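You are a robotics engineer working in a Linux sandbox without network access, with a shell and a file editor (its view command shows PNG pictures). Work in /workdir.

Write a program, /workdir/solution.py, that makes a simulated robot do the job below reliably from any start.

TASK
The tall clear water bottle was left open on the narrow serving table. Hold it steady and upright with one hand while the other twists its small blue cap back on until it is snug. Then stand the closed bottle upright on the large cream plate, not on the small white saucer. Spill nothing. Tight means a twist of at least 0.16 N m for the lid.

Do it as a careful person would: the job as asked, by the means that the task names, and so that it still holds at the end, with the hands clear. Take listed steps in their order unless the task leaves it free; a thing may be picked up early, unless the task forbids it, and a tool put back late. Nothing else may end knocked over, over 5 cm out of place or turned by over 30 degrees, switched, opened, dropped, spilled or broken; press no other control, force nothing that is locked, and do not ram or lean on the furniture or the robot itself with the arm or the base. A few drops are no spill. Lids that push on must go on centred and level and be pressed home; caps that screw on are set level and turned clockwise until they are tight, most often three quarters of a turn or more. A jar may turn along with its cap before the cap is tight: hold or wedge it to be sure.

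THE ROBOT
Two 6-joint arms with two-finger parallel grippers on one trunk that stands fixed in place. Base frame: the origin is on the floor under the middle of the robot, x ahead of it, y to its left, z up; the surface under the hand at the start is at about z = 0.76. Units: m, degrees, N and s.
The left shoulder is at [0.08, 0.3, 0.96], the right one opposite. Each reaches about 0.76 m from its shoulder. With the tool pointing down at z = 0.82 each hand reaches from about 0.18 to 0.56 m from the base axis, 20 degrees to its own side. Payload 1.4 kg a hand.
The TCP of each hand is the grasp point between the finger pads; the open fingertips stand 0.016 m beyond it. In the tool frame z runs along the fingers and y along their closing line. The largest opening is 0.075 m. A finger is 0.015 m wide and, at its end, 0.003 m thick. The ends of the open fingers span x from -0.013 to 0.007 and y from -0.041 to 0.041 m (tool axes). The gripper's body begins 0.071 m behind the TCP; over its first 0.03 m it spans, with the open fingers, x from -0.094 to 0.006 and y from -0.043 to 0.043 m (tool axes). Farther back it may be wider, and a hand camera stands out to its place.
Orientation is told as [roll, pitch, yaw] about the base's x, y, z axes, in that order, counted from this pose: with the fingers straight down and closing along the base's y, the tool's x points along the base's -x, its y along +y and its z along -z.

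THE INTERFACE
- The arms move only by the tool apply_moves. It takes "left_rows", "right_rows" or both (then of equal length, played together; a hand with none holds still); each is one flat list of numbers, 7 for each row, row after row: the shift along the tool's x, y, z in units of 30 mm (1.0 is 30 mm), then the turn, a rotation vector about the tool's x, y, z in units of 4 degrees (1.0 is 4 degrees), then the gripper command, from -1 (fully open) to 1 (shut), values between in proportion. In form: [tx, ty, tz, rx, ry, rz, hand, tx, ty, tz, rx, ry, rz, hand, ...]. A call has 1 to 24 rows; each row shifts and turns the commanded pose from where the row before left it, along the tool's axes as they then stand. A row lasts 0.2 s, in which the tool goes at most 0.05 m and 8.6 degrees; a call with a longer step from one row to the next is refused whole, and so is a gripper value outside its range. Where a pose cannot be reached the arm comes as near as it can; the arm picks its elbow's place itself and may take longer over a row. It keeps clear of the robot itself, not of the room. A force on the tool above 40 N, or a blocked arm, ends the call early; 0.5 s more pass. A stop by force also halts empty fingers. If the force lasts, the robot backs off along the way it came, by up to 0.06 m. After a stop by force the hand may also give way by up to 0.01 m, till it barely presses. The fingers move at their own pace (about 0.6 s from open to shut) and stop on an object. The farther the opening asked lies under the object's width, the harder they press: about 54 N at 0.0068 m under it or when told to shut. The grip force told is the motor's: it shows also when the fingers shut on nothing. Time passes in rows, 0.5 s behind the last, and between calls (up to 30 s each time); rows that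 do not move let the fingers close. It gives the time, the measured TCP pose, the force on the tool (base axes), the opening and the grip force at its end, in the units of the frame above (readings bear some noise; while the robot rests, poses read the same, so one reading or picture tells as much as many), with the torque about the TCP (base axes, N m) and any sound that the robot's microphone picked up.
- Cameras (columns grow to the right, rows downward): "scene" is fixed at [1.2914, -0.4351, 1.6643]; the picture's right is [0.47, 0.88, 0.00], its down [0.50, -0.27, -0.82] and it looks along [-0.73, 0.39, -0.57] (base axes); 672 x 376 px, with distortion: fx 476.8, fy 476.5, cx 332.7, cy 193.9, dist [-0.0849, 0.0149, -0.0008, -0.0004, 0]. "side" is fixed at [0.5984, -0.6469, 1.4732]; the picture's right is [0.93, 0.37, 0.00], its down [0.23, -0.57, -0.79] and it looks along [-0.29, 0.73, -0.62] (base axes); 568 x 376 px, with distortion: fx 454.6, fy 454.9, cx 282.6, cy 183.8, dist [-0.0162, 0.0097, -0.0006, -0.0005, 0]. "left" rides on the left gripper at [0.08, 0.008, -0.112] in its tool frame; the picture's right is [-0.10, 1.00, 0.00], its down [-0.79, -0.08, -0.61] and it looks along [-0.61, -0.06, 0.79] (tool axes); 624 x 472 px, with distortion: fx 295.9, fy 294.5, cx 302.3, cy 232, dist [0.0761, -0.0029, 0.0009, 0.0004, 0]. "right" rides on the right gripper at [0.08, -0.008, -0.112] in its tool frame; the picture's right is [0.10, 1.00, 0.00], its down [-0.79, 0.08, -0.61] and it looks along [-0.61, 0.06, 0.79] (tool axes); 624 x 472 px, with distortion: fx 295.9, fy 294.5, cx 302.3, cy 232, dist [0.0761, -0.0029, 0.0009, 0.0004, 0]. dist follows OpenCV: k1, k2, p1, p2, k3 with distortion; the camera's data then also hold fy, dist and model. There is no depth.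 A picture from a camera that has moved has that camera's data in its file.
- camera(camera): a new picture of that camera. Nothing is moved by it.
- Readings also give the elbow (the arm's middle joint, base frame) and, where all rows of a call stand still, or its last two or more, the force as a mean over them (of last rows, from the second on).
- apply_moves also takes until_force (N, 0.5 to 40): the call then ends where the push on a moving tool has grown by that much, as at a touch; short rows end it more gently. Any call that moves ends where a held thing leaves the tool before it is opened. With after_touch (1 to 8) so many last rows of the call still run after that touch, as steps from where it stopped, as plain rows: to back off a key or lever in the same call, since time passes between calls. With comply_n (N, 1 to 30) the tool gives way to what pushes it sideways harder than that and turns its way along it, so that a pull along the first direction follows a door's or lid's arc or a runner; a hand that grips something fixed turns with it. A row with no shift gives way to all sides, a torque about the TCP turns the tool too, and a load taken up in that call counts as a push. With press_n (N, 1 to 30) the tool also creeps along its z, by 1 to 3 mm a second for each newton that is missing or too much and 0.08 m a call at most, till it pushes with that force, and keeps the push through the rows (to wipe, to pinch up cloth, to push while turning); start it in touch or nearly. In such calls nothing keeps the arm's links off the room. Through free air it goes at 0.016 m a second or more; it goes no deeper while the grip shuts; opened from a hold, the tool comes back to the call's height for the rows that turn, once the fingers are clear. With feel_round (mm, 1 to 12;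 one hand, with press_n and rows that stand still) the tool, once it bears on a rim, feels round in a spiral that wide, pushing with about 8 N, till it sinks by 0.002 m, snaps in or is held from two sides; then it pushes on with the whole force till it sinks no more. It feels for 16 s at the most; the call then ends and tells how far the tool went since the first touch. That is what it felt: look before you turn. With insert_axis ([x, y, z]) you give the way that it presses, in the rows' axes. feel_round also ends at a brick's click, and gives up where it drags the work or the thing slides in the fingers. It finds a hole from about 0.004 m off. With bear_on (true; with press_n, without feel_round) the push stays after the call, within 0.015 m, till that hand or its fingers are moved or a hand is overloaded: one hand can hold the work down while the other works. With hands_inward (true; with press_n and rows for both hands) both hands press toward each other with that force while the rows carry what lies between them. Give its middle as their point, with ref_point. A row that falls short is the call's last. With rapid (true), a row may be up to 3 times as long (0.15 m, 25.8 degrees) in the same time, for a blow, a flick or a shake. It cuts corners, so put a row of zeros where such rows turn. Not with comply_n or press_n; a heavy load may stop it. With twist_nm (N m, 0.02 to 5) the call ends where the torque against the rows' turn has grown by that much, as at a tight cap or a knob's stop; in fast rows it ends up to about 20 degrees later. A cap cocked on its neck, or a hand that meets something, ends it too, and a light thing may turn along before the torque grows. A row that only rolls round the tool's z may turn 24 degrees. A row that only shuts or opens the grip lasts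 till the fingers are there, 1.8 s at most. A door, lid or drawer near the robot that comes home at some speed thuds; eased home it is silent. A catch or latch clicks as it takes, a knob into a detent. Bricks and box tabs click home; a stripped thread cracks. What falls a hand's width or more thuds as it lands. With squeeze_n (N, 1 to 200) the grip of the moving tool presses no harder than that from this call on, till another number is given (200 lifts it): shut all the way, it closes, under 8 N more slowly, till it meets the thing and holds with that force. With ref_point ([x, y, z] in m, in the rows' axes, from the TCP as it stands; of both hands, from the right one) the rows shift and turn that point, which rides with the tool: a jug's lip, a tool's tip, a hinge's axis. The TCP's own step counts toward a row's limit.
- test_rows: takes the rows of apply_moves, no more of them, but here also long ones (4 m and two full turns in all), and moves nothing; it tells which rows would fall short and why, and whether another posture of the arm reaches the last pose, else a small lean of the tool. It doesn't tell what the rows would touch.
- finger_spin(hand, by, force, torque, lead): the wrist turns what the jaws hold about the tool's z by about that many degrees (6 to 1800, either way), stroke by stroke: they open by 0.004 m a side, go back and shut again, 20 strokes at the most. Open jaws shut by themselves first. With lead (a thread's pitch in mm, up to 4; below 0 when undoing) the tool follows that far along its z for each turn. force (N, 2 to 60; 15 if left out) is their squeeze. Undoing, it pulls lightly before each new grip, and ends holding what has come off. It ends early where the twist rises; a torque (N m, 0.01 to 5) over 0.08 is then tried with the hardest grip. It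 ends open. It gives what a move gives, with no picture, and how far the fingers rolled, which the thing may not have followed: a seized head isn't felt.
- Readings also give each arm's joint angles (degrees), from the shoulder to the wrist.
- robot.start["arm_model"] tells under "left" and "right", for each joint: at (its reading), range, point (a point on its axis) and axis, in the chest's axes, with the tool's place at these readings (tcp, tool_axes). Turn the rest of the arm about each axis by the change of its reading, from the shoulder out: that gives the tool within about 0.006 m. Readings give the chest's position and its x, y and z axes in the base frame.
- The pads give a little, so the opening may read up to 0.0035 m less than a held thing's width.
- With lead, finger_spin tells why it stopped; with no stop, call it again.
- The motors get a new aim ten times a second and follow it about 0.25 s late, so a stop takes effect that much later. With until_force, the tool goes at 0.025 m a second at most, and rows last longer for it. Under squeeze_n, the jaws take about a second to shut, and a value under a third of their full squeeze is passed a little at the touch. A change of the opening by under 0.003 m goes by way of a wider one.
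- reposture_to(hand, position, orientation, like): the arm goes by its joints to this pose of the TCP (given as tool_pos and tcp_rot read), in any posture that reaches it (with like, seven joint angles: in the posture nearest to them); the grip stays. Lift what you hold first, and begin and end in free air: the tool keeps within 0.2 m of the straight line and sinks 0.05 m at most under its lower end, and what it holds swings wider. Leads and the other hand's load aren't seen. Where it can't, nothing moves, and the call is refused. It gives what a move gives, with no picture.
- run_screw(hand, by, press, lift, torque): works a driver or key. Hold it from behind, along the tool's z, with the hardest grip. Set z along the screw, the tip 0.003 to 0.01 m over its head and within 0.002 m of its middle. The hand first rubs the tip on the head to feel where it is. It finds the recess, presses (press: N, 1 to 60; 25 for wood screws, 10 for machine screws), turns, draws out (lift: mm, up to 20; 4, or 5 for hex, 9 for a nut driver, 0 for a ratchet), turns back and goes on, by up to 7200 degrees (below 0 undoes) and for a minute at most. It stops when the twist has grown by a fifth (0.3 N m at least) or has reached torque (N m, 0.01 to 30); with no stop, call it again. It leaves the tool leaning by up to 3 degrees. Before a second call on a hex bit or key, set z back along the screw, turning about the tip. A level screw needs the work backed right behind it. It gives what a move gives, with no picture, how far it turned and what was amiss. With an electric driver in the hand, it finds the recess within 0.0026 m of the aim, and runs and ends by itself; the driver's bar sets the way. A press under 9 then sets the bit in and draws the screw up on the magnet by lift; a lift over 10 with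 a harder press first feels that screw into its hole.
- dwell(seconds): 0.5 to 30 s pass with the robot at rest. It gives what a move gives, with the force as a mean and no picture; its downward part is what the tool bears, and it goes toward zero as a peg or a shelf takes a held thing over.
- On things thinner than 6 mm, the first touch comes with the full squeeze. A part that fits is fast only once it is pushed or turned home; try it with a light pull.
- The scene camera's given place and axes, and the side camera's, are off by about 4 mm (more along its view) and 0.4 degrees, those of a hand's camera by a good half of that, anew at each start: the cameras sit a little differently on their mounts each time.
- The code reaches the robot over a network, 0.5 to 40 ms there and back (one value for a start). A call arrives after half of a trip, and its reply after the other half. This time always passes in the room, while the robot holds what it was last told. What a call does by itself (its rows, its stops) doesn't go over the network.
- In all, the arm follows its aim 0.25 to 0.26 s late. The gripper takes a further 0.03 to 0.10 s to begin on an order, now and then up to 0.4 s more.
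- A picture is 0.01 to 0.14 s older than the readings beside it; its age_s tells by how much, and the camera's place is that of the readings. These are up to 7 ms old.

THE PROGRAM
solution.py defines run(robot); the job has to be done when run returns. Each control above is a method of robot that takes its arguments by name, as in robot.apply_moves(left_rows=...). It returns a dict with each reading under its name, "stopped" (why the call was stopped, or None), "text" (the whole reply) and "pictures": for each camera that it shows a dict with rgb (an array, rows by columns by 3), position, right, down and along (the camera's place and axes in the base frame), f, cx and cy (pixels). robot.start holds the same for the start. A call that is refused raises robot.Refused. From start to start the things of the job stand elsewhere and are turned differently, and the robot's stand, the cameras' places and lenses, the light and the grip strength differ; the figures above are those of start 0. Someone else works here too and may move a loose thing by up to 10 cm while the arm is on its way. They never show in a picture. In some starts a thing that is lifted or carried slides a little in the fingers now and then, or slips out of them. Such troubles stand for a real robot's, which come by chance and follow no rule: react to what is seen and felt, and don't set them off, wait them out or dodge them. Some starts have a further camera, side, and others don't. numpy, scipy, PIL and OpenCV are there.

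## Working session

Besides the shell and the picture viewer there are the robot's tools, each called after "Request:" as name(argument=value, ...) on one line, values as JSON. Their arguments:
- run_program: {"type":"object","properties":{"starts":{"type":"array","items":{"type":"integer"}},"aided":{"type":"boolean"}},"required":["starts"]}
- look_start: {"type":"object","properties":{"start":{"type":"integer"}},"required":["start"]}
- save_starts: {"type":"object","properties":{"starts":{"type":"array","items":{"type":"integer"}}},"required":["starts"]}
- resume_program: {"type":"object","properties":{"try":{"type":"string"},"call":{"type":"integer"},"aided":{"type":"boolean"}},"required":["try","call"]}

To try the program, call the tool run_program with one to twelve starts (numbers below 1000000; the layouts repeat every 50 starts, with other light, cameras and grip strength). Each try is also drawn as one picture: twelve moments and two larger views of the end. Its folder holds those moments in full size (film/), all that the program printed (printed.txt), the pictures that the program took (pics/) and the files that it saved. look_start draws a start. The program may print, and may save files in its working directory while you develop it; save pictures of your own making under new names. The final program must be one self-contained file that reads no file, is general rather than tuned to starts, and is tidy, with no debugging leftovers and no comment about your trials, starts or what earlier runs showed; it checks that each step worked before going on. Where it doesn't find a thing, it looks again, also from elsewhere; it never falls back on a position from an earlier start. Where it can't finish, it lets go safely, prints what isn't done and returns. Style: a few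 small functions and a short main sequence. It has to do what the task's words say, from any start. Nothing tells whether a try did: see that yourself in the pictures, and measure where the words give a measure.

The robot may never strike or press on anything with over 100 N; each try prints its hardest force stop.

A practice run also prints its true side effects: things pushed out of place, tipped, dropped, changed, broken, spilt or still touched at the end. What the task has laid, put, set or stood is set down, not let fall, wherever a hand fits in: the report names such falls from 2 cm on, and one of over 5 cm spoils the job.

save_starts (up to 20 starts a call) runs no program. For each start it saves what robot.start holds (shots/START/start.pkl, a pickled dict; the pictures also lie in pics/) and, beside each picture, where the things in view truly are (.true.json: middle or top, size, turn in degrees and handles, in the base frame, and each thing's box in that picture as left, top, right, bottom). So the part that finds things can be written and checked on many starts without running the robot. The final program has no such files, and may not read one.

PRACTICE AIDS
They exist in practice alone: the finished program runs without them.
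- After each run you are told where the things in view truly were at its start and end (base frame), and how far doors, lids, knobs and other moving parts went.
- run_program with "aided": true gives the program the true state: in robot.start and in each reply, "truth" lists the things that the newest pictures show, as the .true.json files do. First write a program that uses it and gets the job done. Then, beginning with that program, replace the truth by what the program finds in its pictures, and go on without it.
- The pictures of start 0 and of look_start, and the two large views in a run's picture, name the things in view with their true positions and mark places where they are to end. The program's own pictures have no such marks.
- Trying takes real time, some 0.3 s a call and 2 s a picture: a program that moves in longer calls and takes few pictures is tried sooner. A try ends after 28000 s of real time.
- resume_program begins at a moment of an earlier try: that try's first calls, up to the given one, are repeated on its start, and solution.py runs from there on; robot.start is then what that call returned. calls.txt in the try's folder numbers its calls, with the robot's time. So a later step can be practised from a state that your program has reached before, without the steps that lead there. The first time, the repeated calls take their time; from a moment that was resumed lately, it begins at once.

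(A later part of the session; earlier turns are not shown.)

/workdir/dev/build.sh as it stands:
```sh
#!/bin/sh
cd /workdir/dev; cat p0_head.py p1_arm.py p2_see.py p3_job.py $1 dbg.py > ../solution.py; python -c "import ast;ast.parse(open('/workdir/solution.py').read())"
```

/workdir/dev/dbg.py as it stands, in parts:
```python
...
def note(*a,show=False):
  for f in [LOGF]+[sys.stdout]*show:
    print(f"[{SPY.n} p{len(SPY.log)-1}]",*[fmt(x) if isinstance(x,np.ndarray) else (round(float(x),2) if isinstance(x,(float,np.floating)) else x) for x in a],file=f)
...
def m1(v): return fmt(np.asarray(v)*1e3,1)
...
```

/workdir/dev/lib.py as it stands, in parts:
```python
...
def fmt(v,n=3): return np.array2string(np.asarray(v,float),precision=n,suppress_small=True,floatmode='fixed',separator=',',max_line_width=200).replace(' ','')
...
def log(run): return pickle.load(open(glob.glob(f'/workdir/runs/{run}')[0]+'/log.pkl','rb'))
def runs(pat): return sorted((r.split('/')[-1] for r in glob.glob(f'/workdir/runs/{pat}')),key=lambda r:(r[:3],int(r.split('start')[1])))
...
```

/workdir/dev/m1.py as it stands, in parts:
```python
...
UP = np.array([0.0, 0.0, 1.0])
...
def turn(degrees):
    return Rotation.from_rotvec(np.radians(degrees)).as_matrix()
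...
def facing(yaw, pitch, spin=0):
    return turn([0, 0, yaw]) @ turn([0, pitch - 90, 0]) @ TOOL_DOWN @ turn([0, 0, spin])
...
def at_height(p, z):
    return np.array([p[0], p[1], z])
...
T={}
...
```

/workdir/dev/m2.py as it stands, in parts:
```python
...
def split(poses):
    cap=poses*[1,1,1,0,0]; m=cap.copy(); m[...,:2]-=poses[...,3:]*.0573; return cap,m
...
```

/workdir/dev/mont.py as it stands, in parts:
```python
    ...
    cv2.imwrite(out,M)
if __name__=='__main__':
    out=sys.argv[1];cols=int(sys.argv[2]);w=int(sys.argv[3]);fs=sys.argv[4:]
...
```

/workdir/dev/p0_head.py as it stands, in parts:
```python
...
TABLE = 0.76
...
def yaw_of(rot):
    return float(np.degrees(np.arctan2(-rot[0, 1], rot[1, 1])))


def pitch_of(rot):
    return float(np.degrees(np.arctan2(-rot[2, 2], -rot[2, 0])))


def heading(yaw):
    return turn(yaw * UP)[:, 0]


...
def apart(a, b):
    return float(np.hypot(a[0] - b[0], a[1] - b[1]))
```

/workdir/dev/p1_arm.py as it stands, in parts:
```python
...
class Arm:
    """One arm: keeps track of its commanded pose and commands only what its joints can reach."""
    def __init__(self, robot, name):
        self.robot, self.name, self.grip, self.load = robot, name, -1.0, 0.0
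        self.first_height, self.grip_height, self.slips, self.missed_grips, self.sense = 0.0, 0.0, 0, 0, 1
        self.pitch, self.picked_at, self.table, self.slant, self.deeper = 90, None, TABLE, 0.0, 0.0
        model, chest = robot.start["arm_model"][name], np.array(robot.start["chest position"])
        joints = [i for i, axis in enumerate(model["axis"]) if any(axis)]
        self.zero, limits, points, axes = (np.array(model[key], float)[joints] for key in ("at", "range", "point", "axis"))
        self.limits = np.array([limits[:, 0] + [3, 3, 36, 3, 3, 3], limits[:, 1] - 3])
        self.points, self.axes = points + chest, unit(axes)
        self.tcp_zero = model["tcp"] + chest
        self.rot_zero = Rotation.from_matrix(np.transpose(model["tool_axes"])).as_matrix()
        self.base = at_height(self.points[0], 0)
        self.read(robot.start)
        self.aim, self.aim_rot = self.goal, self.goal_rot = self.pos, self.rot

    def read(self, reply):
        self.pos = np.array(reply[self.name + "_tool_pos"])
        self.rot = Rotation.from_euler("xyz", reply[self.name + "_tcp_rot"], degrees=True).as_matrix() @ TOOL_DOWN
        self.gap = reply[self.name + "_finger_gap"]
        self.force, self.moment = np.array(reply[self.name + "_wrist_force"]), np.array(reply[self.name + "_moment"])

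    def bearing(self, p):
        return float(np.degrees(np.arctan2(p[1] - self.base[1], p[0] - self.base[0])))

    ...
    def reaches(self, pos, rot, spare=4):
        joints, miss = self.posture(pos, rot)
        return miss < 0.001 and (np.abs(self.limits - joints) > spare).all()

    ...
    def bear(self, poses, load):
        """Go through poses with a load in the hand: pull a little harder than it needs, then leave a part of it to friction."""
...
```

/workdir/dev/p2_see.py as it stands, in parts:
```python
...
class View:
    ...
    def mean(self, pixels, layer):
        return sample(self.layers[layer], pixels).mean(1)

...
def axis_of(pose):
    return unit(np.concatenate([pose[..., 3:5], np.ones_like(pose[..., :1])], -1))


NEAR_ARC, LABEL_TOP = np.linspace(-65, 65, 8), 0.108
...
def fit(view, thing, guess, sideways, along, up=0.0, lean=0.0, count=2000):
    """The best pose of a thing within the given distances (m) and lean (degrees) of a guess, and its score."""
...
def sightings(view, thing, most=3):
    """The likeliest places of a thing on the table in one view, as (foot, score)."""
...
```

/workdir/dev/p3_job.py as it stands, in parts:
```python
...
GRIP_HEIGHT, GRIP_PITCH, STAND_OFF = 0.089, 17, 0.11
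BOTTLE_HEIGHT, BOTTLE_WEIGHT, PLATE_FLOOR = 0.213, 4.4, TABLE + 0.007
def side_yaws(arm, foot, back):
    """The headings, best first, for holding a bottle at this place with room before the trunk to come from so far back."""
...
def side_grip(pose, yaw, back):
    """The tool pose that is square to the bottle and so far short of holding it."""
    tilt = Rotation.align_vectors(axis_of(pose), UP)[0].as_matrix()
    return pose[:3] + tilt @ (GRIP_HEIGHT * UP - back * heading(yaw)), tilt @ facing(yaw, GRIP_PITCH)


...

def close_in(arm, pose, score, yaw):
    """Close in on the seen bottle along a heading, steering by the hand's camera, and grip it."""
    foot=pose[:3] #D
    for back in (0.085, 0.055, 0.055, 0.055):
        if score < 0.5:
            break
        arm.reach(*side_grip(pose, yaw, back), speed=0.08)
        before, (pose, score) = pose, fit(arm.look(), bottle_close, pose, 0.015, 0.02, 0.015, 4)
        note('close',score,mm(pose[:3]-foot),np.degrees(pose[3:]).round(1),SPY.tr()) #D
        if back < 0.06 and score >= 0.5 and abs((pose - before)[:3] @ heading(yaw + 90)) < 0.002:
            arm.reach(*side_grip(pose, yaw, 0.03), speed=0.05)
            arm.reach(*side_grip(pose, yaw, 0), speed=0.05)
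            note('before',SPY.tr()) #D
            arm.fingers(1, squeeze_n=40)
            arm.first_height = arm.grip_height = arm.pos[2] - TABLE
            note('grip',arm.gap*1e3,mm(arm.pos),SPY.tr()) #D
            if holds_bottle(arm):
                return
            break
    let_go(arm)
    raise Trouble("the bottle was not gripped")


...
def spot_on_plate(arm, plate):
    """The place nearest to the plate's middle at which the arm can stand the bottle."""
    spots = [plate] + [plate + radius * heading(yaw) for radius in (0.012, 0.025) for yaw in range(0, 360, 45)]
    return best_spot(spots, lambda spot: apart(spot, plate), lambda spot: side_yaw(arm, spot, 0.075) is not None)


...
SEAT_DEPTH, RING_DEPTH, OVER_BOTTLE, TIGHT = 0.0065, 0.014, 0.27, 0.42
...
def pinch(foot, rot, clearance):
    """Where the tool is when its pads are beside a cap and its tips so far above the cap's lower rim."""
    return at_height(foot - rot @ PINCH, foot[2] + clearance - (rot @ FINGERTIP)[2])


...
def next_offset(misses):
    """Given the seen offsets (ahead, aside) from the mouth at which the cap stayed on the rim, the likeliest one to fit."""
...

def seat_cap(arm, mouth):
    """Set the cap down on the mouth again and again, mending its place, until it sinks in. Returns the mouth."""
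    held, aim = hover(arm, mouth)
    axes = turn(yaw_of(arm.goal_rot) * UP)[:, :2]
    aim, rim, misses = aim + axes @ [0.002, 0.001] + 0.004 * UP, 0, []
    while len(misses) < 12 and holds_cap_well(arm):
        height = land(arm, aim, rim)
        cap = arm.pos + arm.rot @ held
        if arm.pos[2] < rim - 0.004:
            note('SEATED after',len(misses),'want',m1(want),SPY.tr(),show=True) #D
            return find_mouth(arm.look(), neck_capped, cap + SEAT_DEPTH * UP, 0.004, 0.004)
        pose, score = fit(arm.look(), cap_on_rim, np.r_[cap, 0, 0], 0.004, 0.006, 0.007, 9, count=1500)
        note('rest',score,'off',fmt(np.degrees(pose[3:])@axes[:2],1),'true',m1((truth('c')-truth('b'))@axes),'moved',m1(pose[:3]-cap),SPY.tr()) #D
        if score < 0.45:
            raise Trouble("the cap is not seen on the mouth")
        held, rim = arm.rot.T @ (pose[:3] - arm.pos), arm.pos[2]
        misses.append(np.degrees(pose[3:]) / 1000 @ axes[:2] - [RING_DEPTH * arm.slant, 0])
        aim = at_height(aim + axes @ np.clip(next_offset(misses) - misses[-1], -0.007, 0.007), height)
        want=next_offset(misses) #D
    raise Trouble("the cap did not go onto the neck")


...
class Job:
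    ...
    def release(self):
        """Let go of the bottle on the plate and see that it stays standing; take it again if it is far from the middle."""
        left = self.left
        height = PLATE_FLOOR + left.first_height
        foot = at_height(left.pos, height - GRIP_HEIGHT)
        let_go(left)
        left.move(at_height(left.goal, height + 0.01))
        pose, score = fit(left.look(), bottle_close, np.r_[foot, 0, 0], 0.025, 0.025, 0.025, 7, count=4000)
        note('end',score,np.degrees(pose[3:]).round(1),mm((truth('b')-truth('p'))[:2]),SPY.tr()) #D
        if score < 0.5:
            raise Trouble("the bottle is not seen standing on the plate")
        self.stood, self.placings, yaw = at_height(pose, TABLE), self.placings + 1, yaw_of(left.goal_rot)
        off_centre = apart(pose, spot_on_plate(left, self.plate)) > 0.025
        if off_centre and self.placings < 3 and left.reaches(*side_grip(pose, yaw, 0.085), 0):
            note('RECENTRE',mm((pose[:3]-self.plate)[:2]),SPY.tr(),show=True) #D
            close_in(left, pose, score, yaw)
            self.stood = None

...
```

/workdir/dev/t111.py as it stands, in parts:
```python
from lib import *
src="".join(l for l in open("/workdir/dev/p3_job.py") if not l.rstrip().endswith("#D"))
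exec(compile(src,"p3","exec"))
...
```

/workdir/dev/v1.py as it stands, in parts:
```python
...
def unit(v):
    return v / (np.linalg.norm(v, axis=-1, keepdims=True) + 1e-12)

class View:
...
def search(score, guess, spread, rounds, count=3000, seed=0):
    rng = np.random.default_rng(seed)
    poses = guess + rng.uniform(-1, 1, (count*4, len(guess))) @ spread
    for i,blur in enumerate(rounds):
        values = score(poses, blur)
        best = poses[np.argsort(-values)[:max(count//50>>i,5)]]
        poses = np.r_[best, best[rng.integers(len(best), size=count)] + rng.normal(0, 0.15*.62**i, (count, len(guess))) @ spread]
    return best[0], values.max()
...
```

View /workdir/dev/o.png

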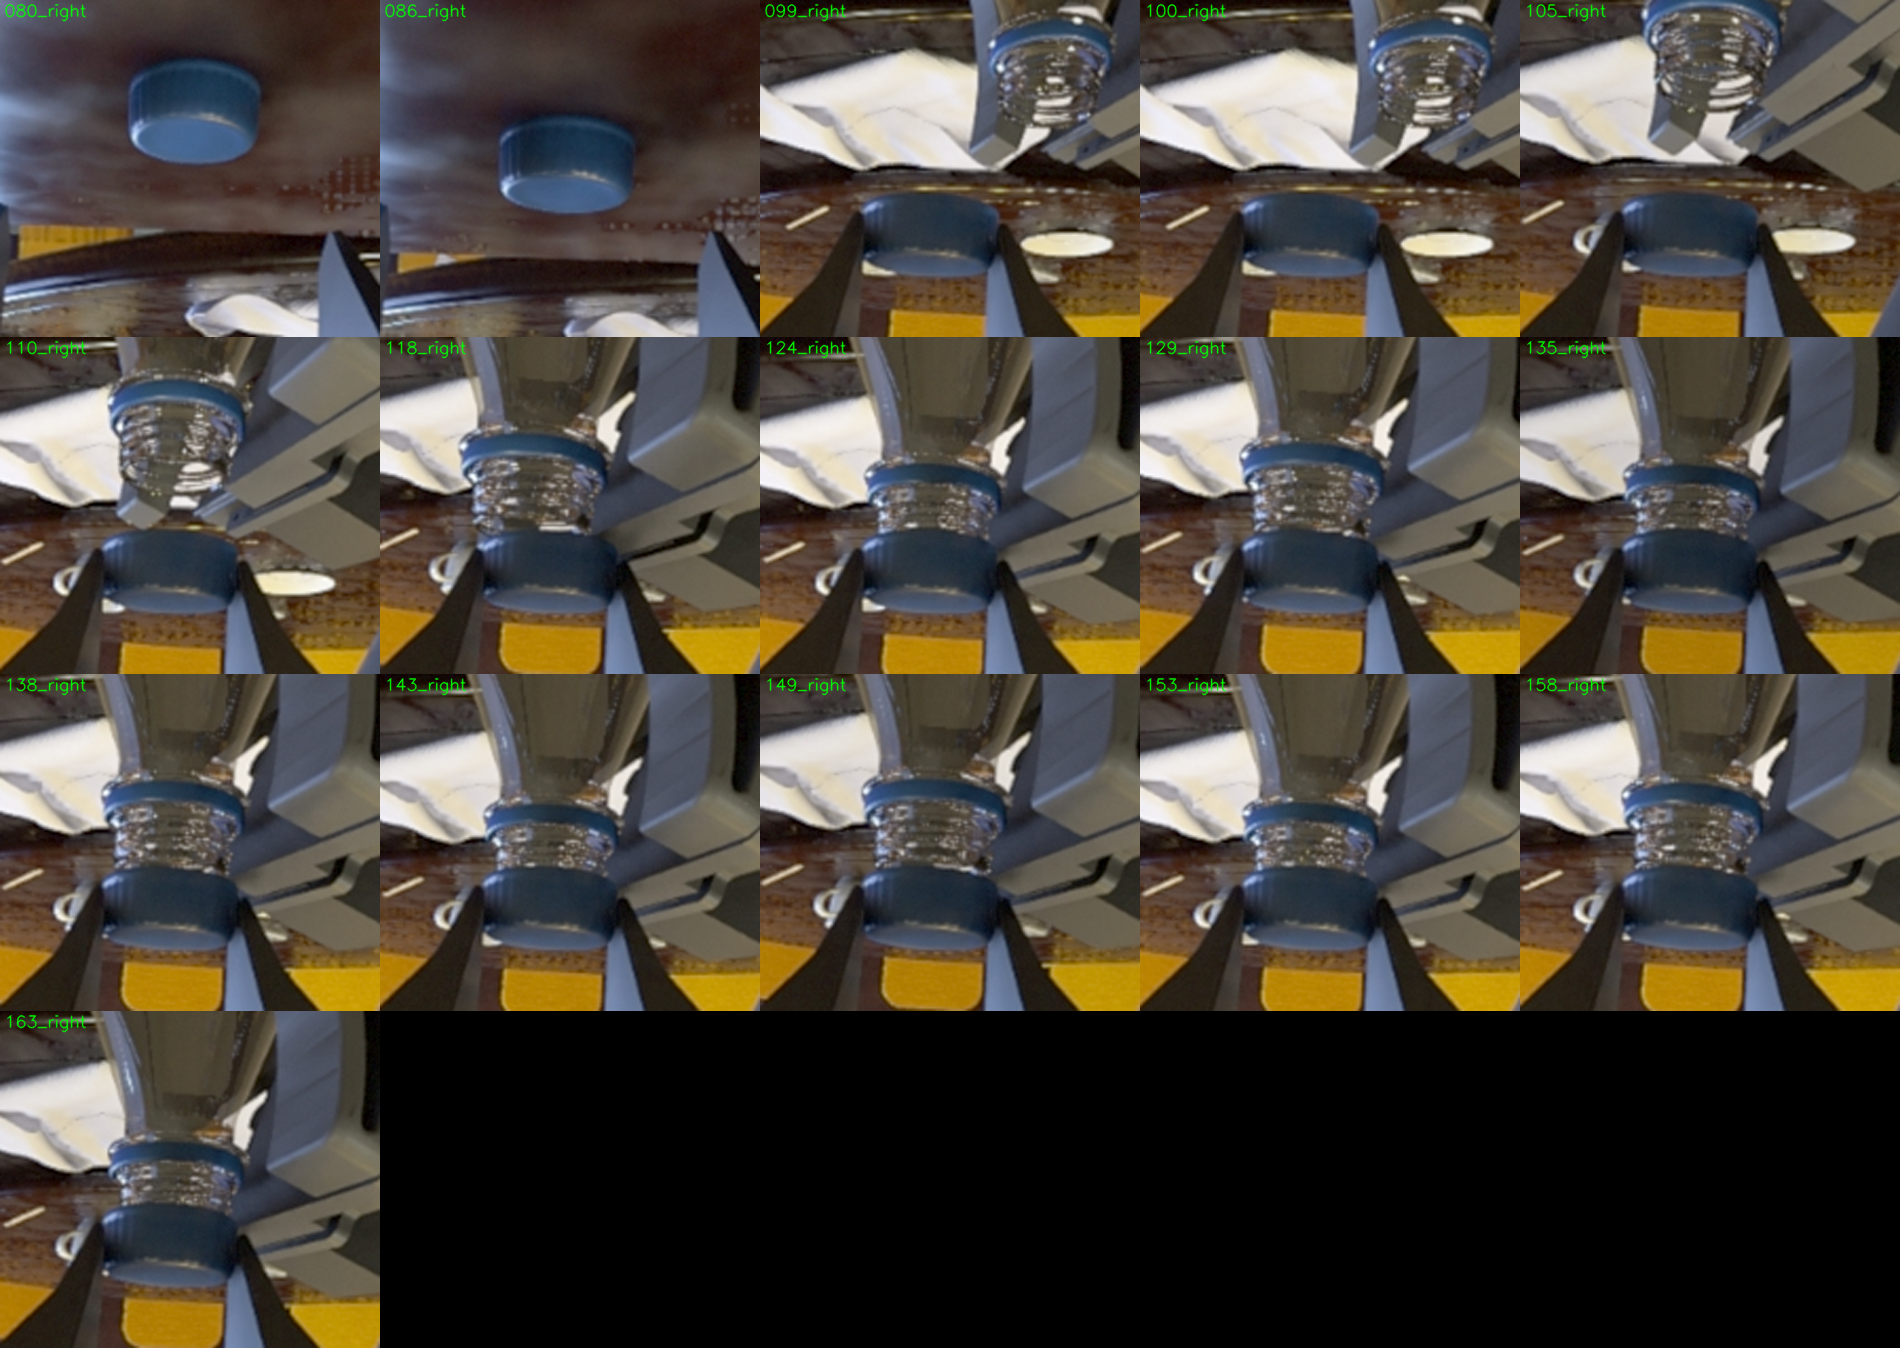

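Request:
run_program(starts=[11046], aided=true)

```text
start 11046: the program ran to its end; ended at 245 s after 220 calls; force stops 0; side effects: none; picture: runs/105_start11046/film.png
truly, at the start (base frame, m): water bottle middle [0.467, 0.014, 0.866], turned -110.0 degrees; side plate middle [0.124, 0.58, 0.77], turned -2.0 degrees; lid middle [0.617, 0.062, 0.766], turned -45.0 degrees; cloth napkin middle [0.759, 0.405, 0.768]; paper tissue middle [0.533, 0.69, 0.763]
truly, at the end (base frame, m): water bottle middle [0.13, 0.559, 0.873], turned 49.0 degrees; side plate middle [0.124, 0.58, 0.77], turned -2.0 degrees; lid middle [0.13, 0.559, 0.976], turned -116.0 degrees
[101 p26] SEATED after 2 want [0.8,0.0] B[405,99,867]t1 C[407,100,973]t1y-31
The cap is tight after 270 degrees, with 0.54 N m at the wrist.
[190 p50] watch 0.65 7.0 -1.3 true 1.5
Done: the closed bottle stands on the plate.
```

```bash
cd /workdir/dev; cat > t112.py <<'E'
from lib import *
exec(compile("".join(l for l in open("/workdir/dev/p3_job.py") if not l.rstrip().endswith("#D")),"p3","exec"))
import json
from PIL import Image
run,ref=sys.argv[1],sys.argv[2]
C,S=pickle.load(open(f'/workdir/runs/{ref}/calls.pkl','rb'))
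class Rb: start=S
ARM={n:Arm(Rb,n) for n in('left','right')}
def pic(n,cam):
    d=json.load(open(f'/workdir/runs/{run}/pics/{n:03d}_{cam}.json')); d['rgb']=np.array(Image.open(f'/workdir/runs/{run}/pics/{n:03d}_{cam}.png').convert('RGB')); return d
AX=lambda d:np.array([d[k] for k in('right','down','along')])
def tool(d,cam):
    p0=pic(0,cam); a=ARM[cam]; M=AX(p0)@a.rot; off=a.rot.T@(np.array(p0['position'])-a.pos)
    rot=Rotation.from_matrix(AX(d).T@M).as_matrix(); return np.array(d['position'])-rot@off,rot
if __name__=='__main__':
  N=sorted(int(f.split('/')[-1].split('_')[0]) for f in glob.glob(f'/workdir/runs/{run}/pics/*_right.png'))
  for first in map(int,sys.argv[3:]):
    i=N.index(first); d=pic(N[i-1],'right'); pos,rot=tool(d,'right')
    pose,sc=fit(View(d),cap_held,np.r_[pos-pinch(np.zeros(3),rot,.004),0,0],.004,.006,.007); held=rot.T@(pose[:3]-pos)
    axes=turn(yaw_of(rot)*UP)[:,:2]; p0=pos; print('round',first,'held',fmt(held*1e3,1),'pos',fmt(pos),'cam elev',fmt((np.array(d['position'])-pose[:3])@turn(yaw_of(rot)*UP)*1e3,0))
    h0=held
    for n in N[i:i+12]:
        d=pic(n,'right'); pos,rot=tool(d,'right'); cap=pos+rot@held
        pose,sc=fit(View(d),cap_on_rim,np.r_[cap,0,0],.004,.006,.007,9,count=1500); held=rot.T@(pose[:3]-pos)
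        print(n,'arm',fmt((pos+rot@h0-p0)@axes*1e3,1),'z',round((pos[2]-p0[2])*1e3,1),'pitch',round(pitch_of(rot),1),'seen',fmt(np.degrees(pose[3:])@axes[:2],1),round(sc,2),'held',fmt(held*1e3,1))
E
python t112.py 103_start11046 105_start11046 118 233 342 446; grep -E "rest|slant|cap " ../runs/105_start11046/notes.txt | head -20; grep -E "plate|end" ../runs/105_start11046/notes.txt
```

```text
round 118 held [6.9,-1.5,17.1] pos [0.395,0.117,1.021] cam elev [-144.,-6.,31.]
118 arm [15.4,1.4] z -15.5 pitch 39.2 seen [11.6,4.7] 0.66 held [6.2,-2.0,19.6]
124 arm [4.4,-4.1] z -17.1 pitch 40.1 seen [-5.3,-0.5] 0.7 held [6.8,-1.7,17.7]
129 arm [12.0,-3.0] z -15.7 pitch 39.4 seen [9.1,0.9] 0.72 held [4.9,-1.3,21.9]
135 arm [4.4,-3.8] z -17.2 pitch 39.5 seen [-6.3,0.0] 0.68 held [7.0,-1.7,17.5]
138 arm [11.5,-3.4] z -15.8 pitch 39.4 seen [10.0,0.4] 0.72 held [3.6,-1.4,24.2]
143 arm [3.2,-3.7] z -17.3 pitch 40.0 seen [-7.6,-0.1] 0.7 held [6.8,-1.6,17.8]
149 arm [12.6,-3.5] z -15.9 pitch 39.0 seen [10.0,0.2] 0.7 held [4.4,-1.5,23.3]
153 arm [3.6,-3.7] z -17.1 pitch 39.9 seen [-6.0,0.1] 0.7 held [5.9,-1.6,19.7]
158 arm [10.1,-3.6] z -15.5 pitch 39.5 seen [8.3,0.5] 0.72 held [3.7,-1.4,24.1]
163 arm [4.4,-4.6] z -17.8 pitch 39.2 seen [-6.5,-1.5] 0.69 held [5.8,-1.8,19.7]
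168 arm [12.0,-1.7] z -15.7 pitch 38.8 seen [10.1,2.3] 0.71 held [3.9,-1.4,24.2]
173 arm [3.7,-5.1] z -17.7 pitch 39.3 seen [-7.7,-1.4] 0.69 held [5.9,-1.7,19.6]
round 233 held [7.6,-1.5,15.6] pos [0.397,0.115,1.019] cam elev [-143.,-6.,32.]
233 arm [16.7,2.0] z -14.2 pitch 38.6 seen [12.7,3.4] 0.68 held [8.0,-1.7,16.9]
238 arm [5.0,-1.5] z -14.7 pitch 40.0 seen [-0.1,0.6] 0.71 held [5.8,-1.3,19.9]
242 arm [5.0,-2.4] z -16.1 pitch 40.2 seen [-5.5,-0.6] 0.71 held [7.4,-1.5,17.0]
247 arm [14.9,-1.2] z -14.4 pitch 39.2 seen [12.2,0.6] 0.69 held [5.5,-1.3,21.1]
251 arm [4.5,-2.0] z -16.6 pitch 40.3 seen [-6.2,-1.0] 0.73 held [7.2,-1.5,17.4]
255 arm [15.4,-0.4] z -14.7 pitch 39.1 seen [12.6,1.5] 0.7 held [5.6,-1.4,21.5]
261 arm [4.9,-3.1] z -16.2 pitch 40.2 seen [-7.1,-1.3] 0.74 held [7.9,-1.7,16.1]
265 arm [14.4,-2.1] z -14.4 pitch 39.3 seen [11.1,-0.1] 0.72 held [5.6,-1.3,21.1]
269 arm [5.3,-2.1] z -15.9 pitch 40.0 seen [-5.5,-0.2] 0.71 held [6.8,-1.4,18.4]
273 arm [11.6,-2.9] z -14.3 pitch 39.9 seen [7.9,-0.8] 0.73 held [5.9,-1.4,20.2]
278 arm [5.0,-2.4] z -16.1 pitch 39.9 seen [-6.5,-0.7] 0.73 held [7.5,-1.6,17.2]
282 arm [14.3,-0.8] z -14.3 pitch 39.1 seen [11.2,1.0] 0.71 held [5.4,-1.4,21.6]
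round 342 held [6.1,-1.5,17.9] pos [0.397,0.116,1.015] cam elev [-145.,-6.,33.]
342 arm [15.7,2.9] z -10.7 pitch 39.3 seen [11.1,5.1] 0.7 held [6.1,-1.8,19.5]
348 arm [4.9,-2.7] z -12.3 pitch 40.1 seen [-5.2,-0.2] 0.69 held [5.7,-1.5,19.8]
352 arm [12.9,-2.1] z -10.6 pitch 39.3 seen [11.1,0.6] 0.71 held [3.2,-1.5,24.6]
356 arm [4.2,-3.7] z -12.8 pitch 39.9 seen [-6.7,-1.3] 0.7 held [5.6,-1.6,19.6]
359 arm [9.9,-1.4] z -10.8 pitch 40.3 seen [6.3,1.9] 0.72 held [4.8,-1.3,21.3]
366 arm [4.8,-4.0] z -13.1 pitch 39.6 seen [-7.2,-1.6] 0.7 held [6.0,-1.7,19.1]
370 arm [15.5,-1.3] z -10.8 pitch 38.6 seen [12.4,1.5] 0.7 held [4.7,-1.5,22.5]
375 arm [5.0,-3.9] z -13.1 pitch 39.6 seen [-7.1,-1.5] 0.69 held [6.6,-1.9,17.8]
379 arm [15.5,-2.3] z -10.7 pitch 38.7 seen [13.2,0.4] 0.7 held [4.1,-1.7,23.3]
384 arm [4.2,-2.4] z -12.5 pitch 39.9 seen [-6.2,0.2] 0.69 held [5.7,-1.5,19.7]
388 arm [12.1,-2.8] z -10.7 pitch 39.5 seen [8.6,0.2] 0.69 held [4.9,-1.3,21.3]
392 arm [3.4,-3.3] z -12.8 pitch 40.0 seen [-8.2,-0.5] 0.71 held [6.2,-1.7,18.4]
round 446 held [7.7,-1.6,16.1] pos [0.399,0.117,1.018] cam elev [-143.,-6.,33.]
446 arm [16.3,2.9] z -13.9 pitch 39.6 seen [11.9,4.3] 0.64 held [8.8,-2.4,17.2]
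449 arm [3.6,-2.1] z -14.2 pitch 41.3 seen [1.1,1.0] 0.74 held [6.7,-1.4,18.5]
454 arm [1.5,-4.0] z -16.0 pitch 41.2 seen [-6.8,-1.4] 0.73 held [7.4,-1.6,17.1]
459 arm [13.5,-1.2] z -14.2 pitch 39.7 seen [13.1,1.2] 0.74 held [5.8,-1.5,21.4]
465 arm [2.1,-3.8] z -16.3 pitch 40.6 seen [-7.5,-1.6] 0.71 held [7.3,-1.7,17.4]
469 arm [13.2,-1.5] z -13.8 pitch 39.7 seen [11.9,1.0] 0.72 held [6.1,-1.4,20.6]
474 arm [2.6,-3.5] z -16.3 pitch 40.6 seen [-6.6,-1.3] 0.73 held [7.3,-1.5,17.2]
478 arm [11.8,-1.6] z -14.0 pitch 39.7 seen [11.1,0.7] 0.72 held [5.5,-1.4,21.6]
482 arm [1.3,-2.0] z -15.5 pitch 40.7 seen [-7.1,0.2] 0.73 held [7.2,-1.5,17.7]
487 arm [8.8,-2.3] z -14.2 pitch 40.4 seen [7.7,0.6] 0.75 held [5.2,-1.3,21.7]
491 arm [0.7,-3.6] z -14.9 pitch 40.7 seen [-5.2,-1.0] 0.71 held [6.8,-1.3,18.8]
495 arm [2.7,-2.2] z -14.2 pitch 41.2 seen [-1.4,0.9] 0.73 held [6.2,-1.2,19.7]
[52 p17] cap 0.95 [-6,11,21] [-3.700,-1.100] 42 B[404,99,867]t2 C[617,62,766]t0y-45
[53 p17] cap hover 42
[54 p18] cap 0.94 [-0,2,-3] [-2.900,-1.000] 41 B[404,99,867]t2 C[617,62,766]t0y-45
[57 p19] cap 0.93 [1,3,-4] [-3.500,-0.100] 42 B[404,99,867]t2 C[617,62,766]t0y-45
[62 p20] cap 0.91 [-0,0,-0] [-3.900,-0.000] 42 B[404,99,867]t2 C[617,62,766]t0y-45
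[67 p20] cap low [0,0,-0] B[404,99,867]t2 C[617,62,766]t0y-45
[68 p20] cap grip 42 30.4 1.0 -1.3 0.3 B[404,99,867]t2 C[619,61,767]t0y-45
[91 p25] rest 0.67 off [9.8,6.6] true [17.3,6.1] moved [-1.7,-2.4,-0.7] B[405,99,867]t2 C[412,116,981]t2y-31
[95 p26] rest 0.77 off [5.0,0.6] true [8.5,-0.5] moved [4.4,6.4,-0.8] B[405,99,867]t2 C[411,105,981]t2y-31
[164 p37] plate [2,-6] [280,-481] B[404,99,867]t3 C[405,104,971]t3y59
[204 p58] plate [-1,-8] [8,-23] B[132,557,910]t4 C[133,551,1013]t4y-117
[210 p59] end 1.02 [0.100,-0.500] [6,-21] B[130,559,873]t0 C[130,559,976]t0y-116
[216 p62] plate [1,-8] [6,-21] B[130,559,873]t0 C[130,559,976]t0y-116
```

```bash
cd /workdir/dev; cat > t113.py <<'E'
from lib import *
exec(compile("".join(l for l in open("/workdir/dev/p3_job.py") if not l.rstrip().endswith("#D")),"p3","exec"))
import re
seqs=[]
for r in runs('0[7-9]*')+runs('1*'):
    try: L=open(f'/workdir/runs/{r}/notes.txt').read().split('\n')
    except Exception: continue
    cur=[];sl=0
    for l in L:
        m=re.search(r'\] cap [\d.]+ \[.*?\] \[(.*?),(.*?)\] .*C\[(\d+),(-?\d+)',l)
        if m:
            if cur: seqs.append((r,cur)); cur=[]
            h=unit(np.array([int(m[3])-80,int(m[4])+300.])); sl=np.radians([float(m[1]),float(m[2])])@h
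        m=re.search(r'rest [\d.]+ off \[(.*?),(.*?)\]',l)
        if m: cur.append(np.array([float(m[1]),float(m[2])])/1e3-[RING_DEPTH*sl,0])
    if cur: seqs.append((r,cur))
print(len(seqs),np.bincount([len(s) for _,s in seqs]))
D=[]
for r,s in seqs:
    st=[np.clip(next_offset(s[:i+1])-s[i],-.007,.007)*1e3 for i in range(len(s)-1)]
    D.append((r,np.array(st).reshape(-1,2),np.diff(s,axis=0)*1e3))
for ax in(0,1):
  for prior in(1e9,100,49,25,9,4):
    e=[];G=[]
    for r,st,d in D:
        for i in range(1,len(st)):
            g=np.clip((prior+st[:i,ax]@d[:i,ax])/(prior+st[:i,ax]@st[:i,ax]),1,3); e.append(d[i,ax]-g*st[i,ax]); G.append(g)
    print(ax,prior,len(e),'rms',round(np.sqrt(np.mean(np.square(e))),2),'mean abs',round(np.mean(np.abs(e)),2),'gain pct',np.percentile(G,[50,75,90,100]).round(2))
for r,st,d in D:
    if len(st)>=5: print(r,' '.join(f'{a:.1f}>{b:.1f}' for a,b in zip(st[:,0],d[:,0])))
E
python t113.py; cat > t114.py <<'E'
import sys; sys.argv=['', '103_start11046','105_start11046']
from t112 import *
for n in(926,944,962):
    d=pic(n,'left'); pos,rot=tool(d,'left'); axis=rot@facing(0,GRIP_PITCH)[2]; yaw=yaw_of(rot)
    pose,sc=fit(View(d),bottle_held,np.r_[pos-.005*rot[:,2]+(-.007)*axis,axis[:2]/axis[2]],.008,.025,.03,10,count=3000)
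    foot=pose[:3]-LABEL_TOP*axis_of(pose)
    print(n,fmt(pos),round(yaw),round(pitch_of(rot),1),'label-tcp',fmt((pose[:3]-pos)@turn(yaw*UP)*1e3,0),'foot-tcp',fmt((foot-pos)@turn(yaw*UP)*1e3,0),round(sc,2))
p1=pos
d=pic(969,'left'); pos,rot=tool(d,'left'); pose,sc=fit(View(d),bottle_close,np.r_[at_height(p1,PLATE_FLOOR),0,0],.025,.025,.025,7,count=4000)
print('after',fmt(pos),fmt(pose),sc); pose,sc=fit(View(d),bottle_close,np.r_[at_height(p1,PLATE_FLOOR),0,0],.025,.05,.025,7,count=6000);print('wide',fmt(pose),sc)
for back in(.085,.075,.065,.055,.045,.035,0): print(back,ARM['left'].reaches(*side_grip(pose,yaw,back),0))
print([round(y) for y in side_yaws(ARM['left'],pose[:3],.11)],[round(y) for y in side_yaws(ARM['left'],pose[:3],.085)])
for n,c in((963,'scene'),(964,'side'),(974,'scene'),(975,'side')): print(n,[(fmt(f),round(s,2)) for f,s in sightings(View(pic(n,c),.012),plate_lying)][:1])
E
python t114.py
```

```text
98 [ 0 34 18 13  6  8  6  4  4  2  1  0  2]
0 1000000000.0 159 rms 1.92 mean abs 0.99 gain pct [1. 1. 1. 1.]
0 100 159 rms 1.81 mean abs 0.97 gain pct [1.   1.03 1.23 1.84]
0 49 159 rms 1.89 mean abs 1.0 gain pct [1.01 1.05 1.32 2.27]
0 25 159 rms 2.01 mean abs 1.02 gain pct [1.01 1.07 1.38 2.68]
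0 9 159 rms 2.13 mean abs 1.04 gain pct [1.02 1.12 1.48 3.  ]
0 4 159 rms 2.14 mean abs 1.05 gain pct [1.04 1.17 1.56 3.  ]
1 1000000000.0 159 rms 0.73 mean abs 0.57 gain pct [1. 1. 1. 1.]
1 100 159 rms 0.71 mean abs 0.55 gain pct [1.01 1.05 1.07 1.15]
1 49 159 rms 0.7 mean abs 0.54 gain pct [1.02 1.08 1.12 1.22]
1 25 159 rms 0.69 mean abs 0.53 gain pct [1.04 1.13 1.18 1.29]
1 9 159 rms 0.68 mean abs 0.52 gain pct [1.08 1.19 1.25 1.36]
1 4 159 rms 0.68 mean abs 0.52 gain pct [1.12 1.24 1.31 1.55]
070_start6001 4.3>3.1 1.2>0.4 1.1>1.7 -1.1>-1.7 1.6>1.3
070_start6003 3.2>0.6 2.6>1.0 1.8>1.8 -0.2>-1.1 1.6>1.6 0.0>-1.4 1.4>0.8 1.4>1.1
070_start6007 5.3>4.9 0.4>0.1 1.0>2.0 -2.0>-1.6 -1.4>-0.8
070_start6009 1.0>0.4 0.6>1.2 -0.6>-0.6 -0.3>-0.4 1.6>1.2
071_start6015 1.0>1.1 -0.1>-1.0 1.7>3.2 -1.8>-3.7 2.2>3.5 -1.6>-1.6 0.0>0.5
071_start6018 1.1>1.3 -1.2>-1.2 2.2>2.3 -2.3>-3.3 1.2>1.1 0.1>0.2
071_start6021 -1.1>-0.7 -0.9>-1.9 1.5>2.4 -1.1>-2.7 1.8>2.5 -1.4>0.6 -2.0>-3.6
071_start6023 1.8>3.6 -2.0>-2.2 1.2>0.9 0.5>1.9 -3.9>-5.9 2.0>4.1 -2.1>-3.0
078_start6027 -0.4>-1.5 1.1>1.0 0.3>-0.3 1.6>2.5 -1.1>-1.1 -2.8>-3.7 1.4>0.6 2.6>4.1
081_start6039 -1.9>-2.3 1.4>1.7 -2.8>-2.2 -0.6>-0.8 1.9>0.9 1.5>2.5 -1.2>-0.6
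081_start6040 3.8>3.5 1.3>2.1 -1.8>-2.6 1.6>3.1 -1.8>-2.7 -1.3>-0.5 1.7>2.1 -3.4>-2.7 2.3>2.1
082_start6051 3.3>1.8 1.5>-0.4 2.2>2.0 0.2>0.4 -1.0>-1.1 2.1>1.6 1.3>1.1 0.2>0.0 -3.6>-4.6 1.0>1.7 -0.7>-0.9
082_start6051 -1.5>-2.5 1.0>0.8 0.9>0.5 0.9>1.4 -0.7>-1.7
083_start6121 7.0>24.8 -7.0>-5.4 -7.0>-10.1 2.6>1.8 1.5>2.0
089_start7027 2.5>1.6 1.2>1.5 -1.3>-1.5 1.9>1.7 1.2>0.5 -2.0>-2.1 3.1>3.0 -2.7>-2.9 1.5>2.1 -1.1>-3.4 2.3>4.9
092_start8032 4.7>4.4 1.1>0.9 -2.1>-1.8 2.7>2.1 1.1>1.8 -3.4>-4.2
093_start8032 4.1>4.4 -1.0>-1.0 2.0>3.0 -3.8>-4.0 2.5>2.0 -1.3>0.1
093_start8046 -7.0>-6.4 -6.3>-12.1 5.8>12.4 -6.6>-13.7 7.0>13.3 -6.2>-14.1
098_start9018 -1.0>-1.7 1.5>1.7 -0.2>-0.7 0.5>-0.6 1.8>1.4
926 [0.412,0.090,0.905] -61 18.1 label-tcp [-21.,3.,4.] foot-tcp [-26.,-1.,-104.] 0.67
944 [0.392,0.416,0.911] 24 19.5 label-tcp [-23.,3.,3.] foot-tcp [-34.,-1.,-104.] 0.65
962 [0.125,0.575,0.911] 122 19.1 label-tcp [-28.,2.,-3.] foot-tcp [-44.,1.,-110.] 0.79
after [0.168,0.514,0.877] [0.144,0.548,0.774,0.001,-0.006] 0.8931504487991333
wide [0.149,0.542,0.772,-0.029,0.033] 1.0142441987991333
0.085 False
0.075 False
0.065 False
0.055 False
0.045 True
0.035 True
0 True
[] []
963 [('[0.125,0.572,0.766]', 0.87)]
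964 [('[0.126,0.577,0.766]', 0.74)]
974 [('[0.124,0.571,0.764]', 0.86)]
975 [('[0.331,0.972,0.760]', 0.42)]
```

```bash
cd /workdir/dev; mkdir -p bak15; cp p0_head.py p1_arm.py p2_see.py p3_job.py bak15/; cat x_centre.py; grep -n -A22 'def seat_cap' p3_job.py; python3 - <<'E'
def sub(s,a,b):
    assert s.count(a)==1,(a,s.count(a)); return s.replace(a,b)
s=open('p3_job.py').read()
s=sub(s,'''def close_in(arm, pose, score, yaw):''','''def close_in(arm, pose, score, yaw, room=STAND_OFF):''')
s=sub(s,'''    for back in (0.085, 0.055, 0.055, 0.055):''','''    for back in np.minimum([0.085, 0.055, 0.055, 0.055], room):''')
s=sub(s,'''        off_centre = apart(pose, spot_on_plate(left, self.plate)) > 0.025
        if off_centre and self.placings < 3 and left.reaches(*side_grip(pose, yaw, 0.085), 0):
''','''        room = next((back for back in (0.085, 0.055, 0.045, 0.035) if left.reaches(*side_grip(pose, yaw, back), 0)), None)
        if room and self.placings < 3 and apart(pose, spot_on_plate(left, self.plate)) > 0.025:
''')
s=sub(s,'''close_in(left, pose, score, yaw)''','''close_in(left, pose, score, yaw, room)''')
s=sub(s,'''np.r_[foot, 0, 0], 0.025, 0.025, 0.025, 7, count=4000)''','''np.r_[foot, 0, 0], 0.025, 0.04, 0.025, 7, count=5000)''')
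s=sub(s,'''def seat_cap(arm, mouth):''','''def next_shift(misses, shifts):
    """How far to shift the cap next: less where the shifts so far changed the seen offset by more than their length."""
    shifts, prior = np.reshape(shifts, (-1, 2)), 0.005 ** 2
    gain = (prior + (shifts * np.diff(misses, axis=0)).sum(0)) / (prior + (shifts ** 2).sum(0))
    return np.clip((next_offset(misses) - misses[-1]) / np.clip(gain, 1, 2.5), -0.007, 0.007)


def seat_cap(arm, mouth):''')
s=sub(s,'''aim, rim, misses = aim + axes @ [0.002, 0.001] + 0.004 * UP, 0, []''','''aim, rim, misses, shifts = aim + axes @ [0.002, 0.001] + 0.004 * UP, 0, [], []''')
s=sub(s,'''        aim = at_height(aim + axes @ np.clip(next_offset(misses) - misses[-1], -0.007, 0.007), height)
''','''        shifts.append(next_shift(misses, shifts))
        note('shift',m1(shifts[-1])) #D
        aim = at_height(aim + axes @ shifts[-1], height)
''')
open('p3_job.py','w').write(s)
E
cat > x_short.py <<'E'

_carry, _short = carry, []
def carry(arm, spot, onto_plate=False):
    _carry(arm, spot, onto_plate)
_set_down = set_down
def set_down(arm, level=TABLE):
    if level > TABLE and not _short:
        _short.append(1); print('forced short placing')
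        arm.bear([(arm.goal - 0.025 * heading(yaw_of(arm.goal_rot)), arm.goal_rot)], arm.load)
    _set_down(arm, level)
_hover = hover
def hover(arm, mouth):
    held, aim = _hover(arm, mouth)
    return held, aim - 0.006 * heading(arm.bearing(aim))
E
./build.sh x_short.py
cat > t115.py <<'E'
from lib import *
exec(compile("".join(l for l in open("/workdir/dev/p3_job.py") if not l.rstrip().endswith("#D")),"p3","exec"))
from multiprocessing import Pool
def one(r):
    try: L=log(r); C,S=pickle.load(open(f'/workdir/runs/{r}/calls.pkl','rb'))
    except Exception: return
    for who,cam,d in L:
        if who=='release':
            held=[c for c in C if c[0]<d['n'] and c[3].get('left_rows') and c[3]['left_rows'][-1]>0][-1]
            g=[c for c in C if c[0]<d['n'] and c[1]=='close_in' and c[3].get('squeeze_n') and c[3].get('left_rows')]
            if not g: return
            foot=at_height(held[4]['left_tool_pos'],g[-1][4]['left_tool_pos'][2]+.007-GRIP_HEIGHT); v=View(d['pictures']['left'])
            a,s=fit(v,bottle_close,np.r_[foot,0,0],.025,.025,.025,7,count=4000); b,t=fit(v,bottle_close,np.r_[foot,0,0],.025,.04,.025,7,count=5000)
            return r,round(s,2),round(t,2),round(apart(a,b)*1e3,1)
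R=[x for x in Pool(2).map(one,runs('08[89]*')+runs('09[0-3]*')+runs('098*')+runs('10[25]*')) if x]
print(len(R),'min score',min(x[1] for x in R),min(x[2] for x in R)); print(sorted(R,key=lambda x:-x[3])[:5])
E
timeout 400 python t115.py
```

```text
_sop=Job.stand_on_plate
def _off(self):
    if self.placings: return _sop(self)
    left=self.left
    self.plate=locate(fixed_views(self.robot), plate_lying, self.plate, hidden=0.4)
    k=int(abs(self.plate[0])*1e4)%8
    spot=next(s for s in (self.plate+0.042*heading(45*(k+i)) for i in range(8)) if side_yaw(left,s,0.075) is not None)
    carry(left,spot,onto_plate=True); set_down(left,PLATE_FLOOR); self.release()
Job.stand_on_plate=_off
385:def seat_cap(arm, mouth):
386-    """Set the cap down on the mouth again and again, mending its place, until it sinks in. Returns the mouth."""
387-    held, aim = hover(arm, mouth)
388-    axes = turn(yaw_of(arm.goal_rot) * UP)[:, :2]
389-    aim, rim, misses = aim + axes @ [0.002, 0.001] + 0.004 * UP, 0, []
390-    while len(misses) < 12 and holds_cap_well(arm):
391-        height = land(arm, aim, rim)
392-        cap = arm.pos + arm.rot @ held
393-        if arm.pos[2] < rim - 0.004:
394-            note('SEATED after',len(misses),'want',m1(want),SPY.tr(),show=True) #D
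395-            return find_mouth(arm.look(), neck_capped, cap + SEAT_DEPTH * UP, 0.004, 0.004)
396-        pose, score = fit(arm.look(), cap_on_rim, np.r_[cap, 0, 0], 0.004, 0.006, 0.007, 9, count=1500)
397-        note('rest',score,'off',fmt(np.degrees(pose[3:])@axes[:2],1),'true',m1((truth('c')-truth('b'))@axes),'moved',m1(pose[:3]-cap),SPY.tr()) #D
398-        if score < 0.45:
399-            raise Trouble("the cap is not seen on the mouth")
400-        held, rim = arm.rot.T @ (pose[:3] - arm.pos), arm.pos[2]
401-        misses.append(np.degrees(pose[3:]) / 1000 @ axes[:2] - [RING_DEPTH * arm.slant, 0])
402-        aim = at_height(aim + axes @ np.clip(next_offset(misses) - misses[-1], -0.007, 0.007), height)
403-        want=next_offset(misses) #D
404-    raise Trouble("the cap did not go onto the neck")
405-
406-
407-def on_cap(mouth, rot, deeper=0.0):
20 min score 0.84 0.84
[('093_start8002', 0.97, 0.97, 5.4), ('102_start6003', 1.0, 1.0, 3.3), ('098_start9041', 0.84, 0.84, 0.6), ('088_start7010', 0.96, 0.96, 0.3), ('092_start8024', 1.02, 1.02, 0.3)]
```

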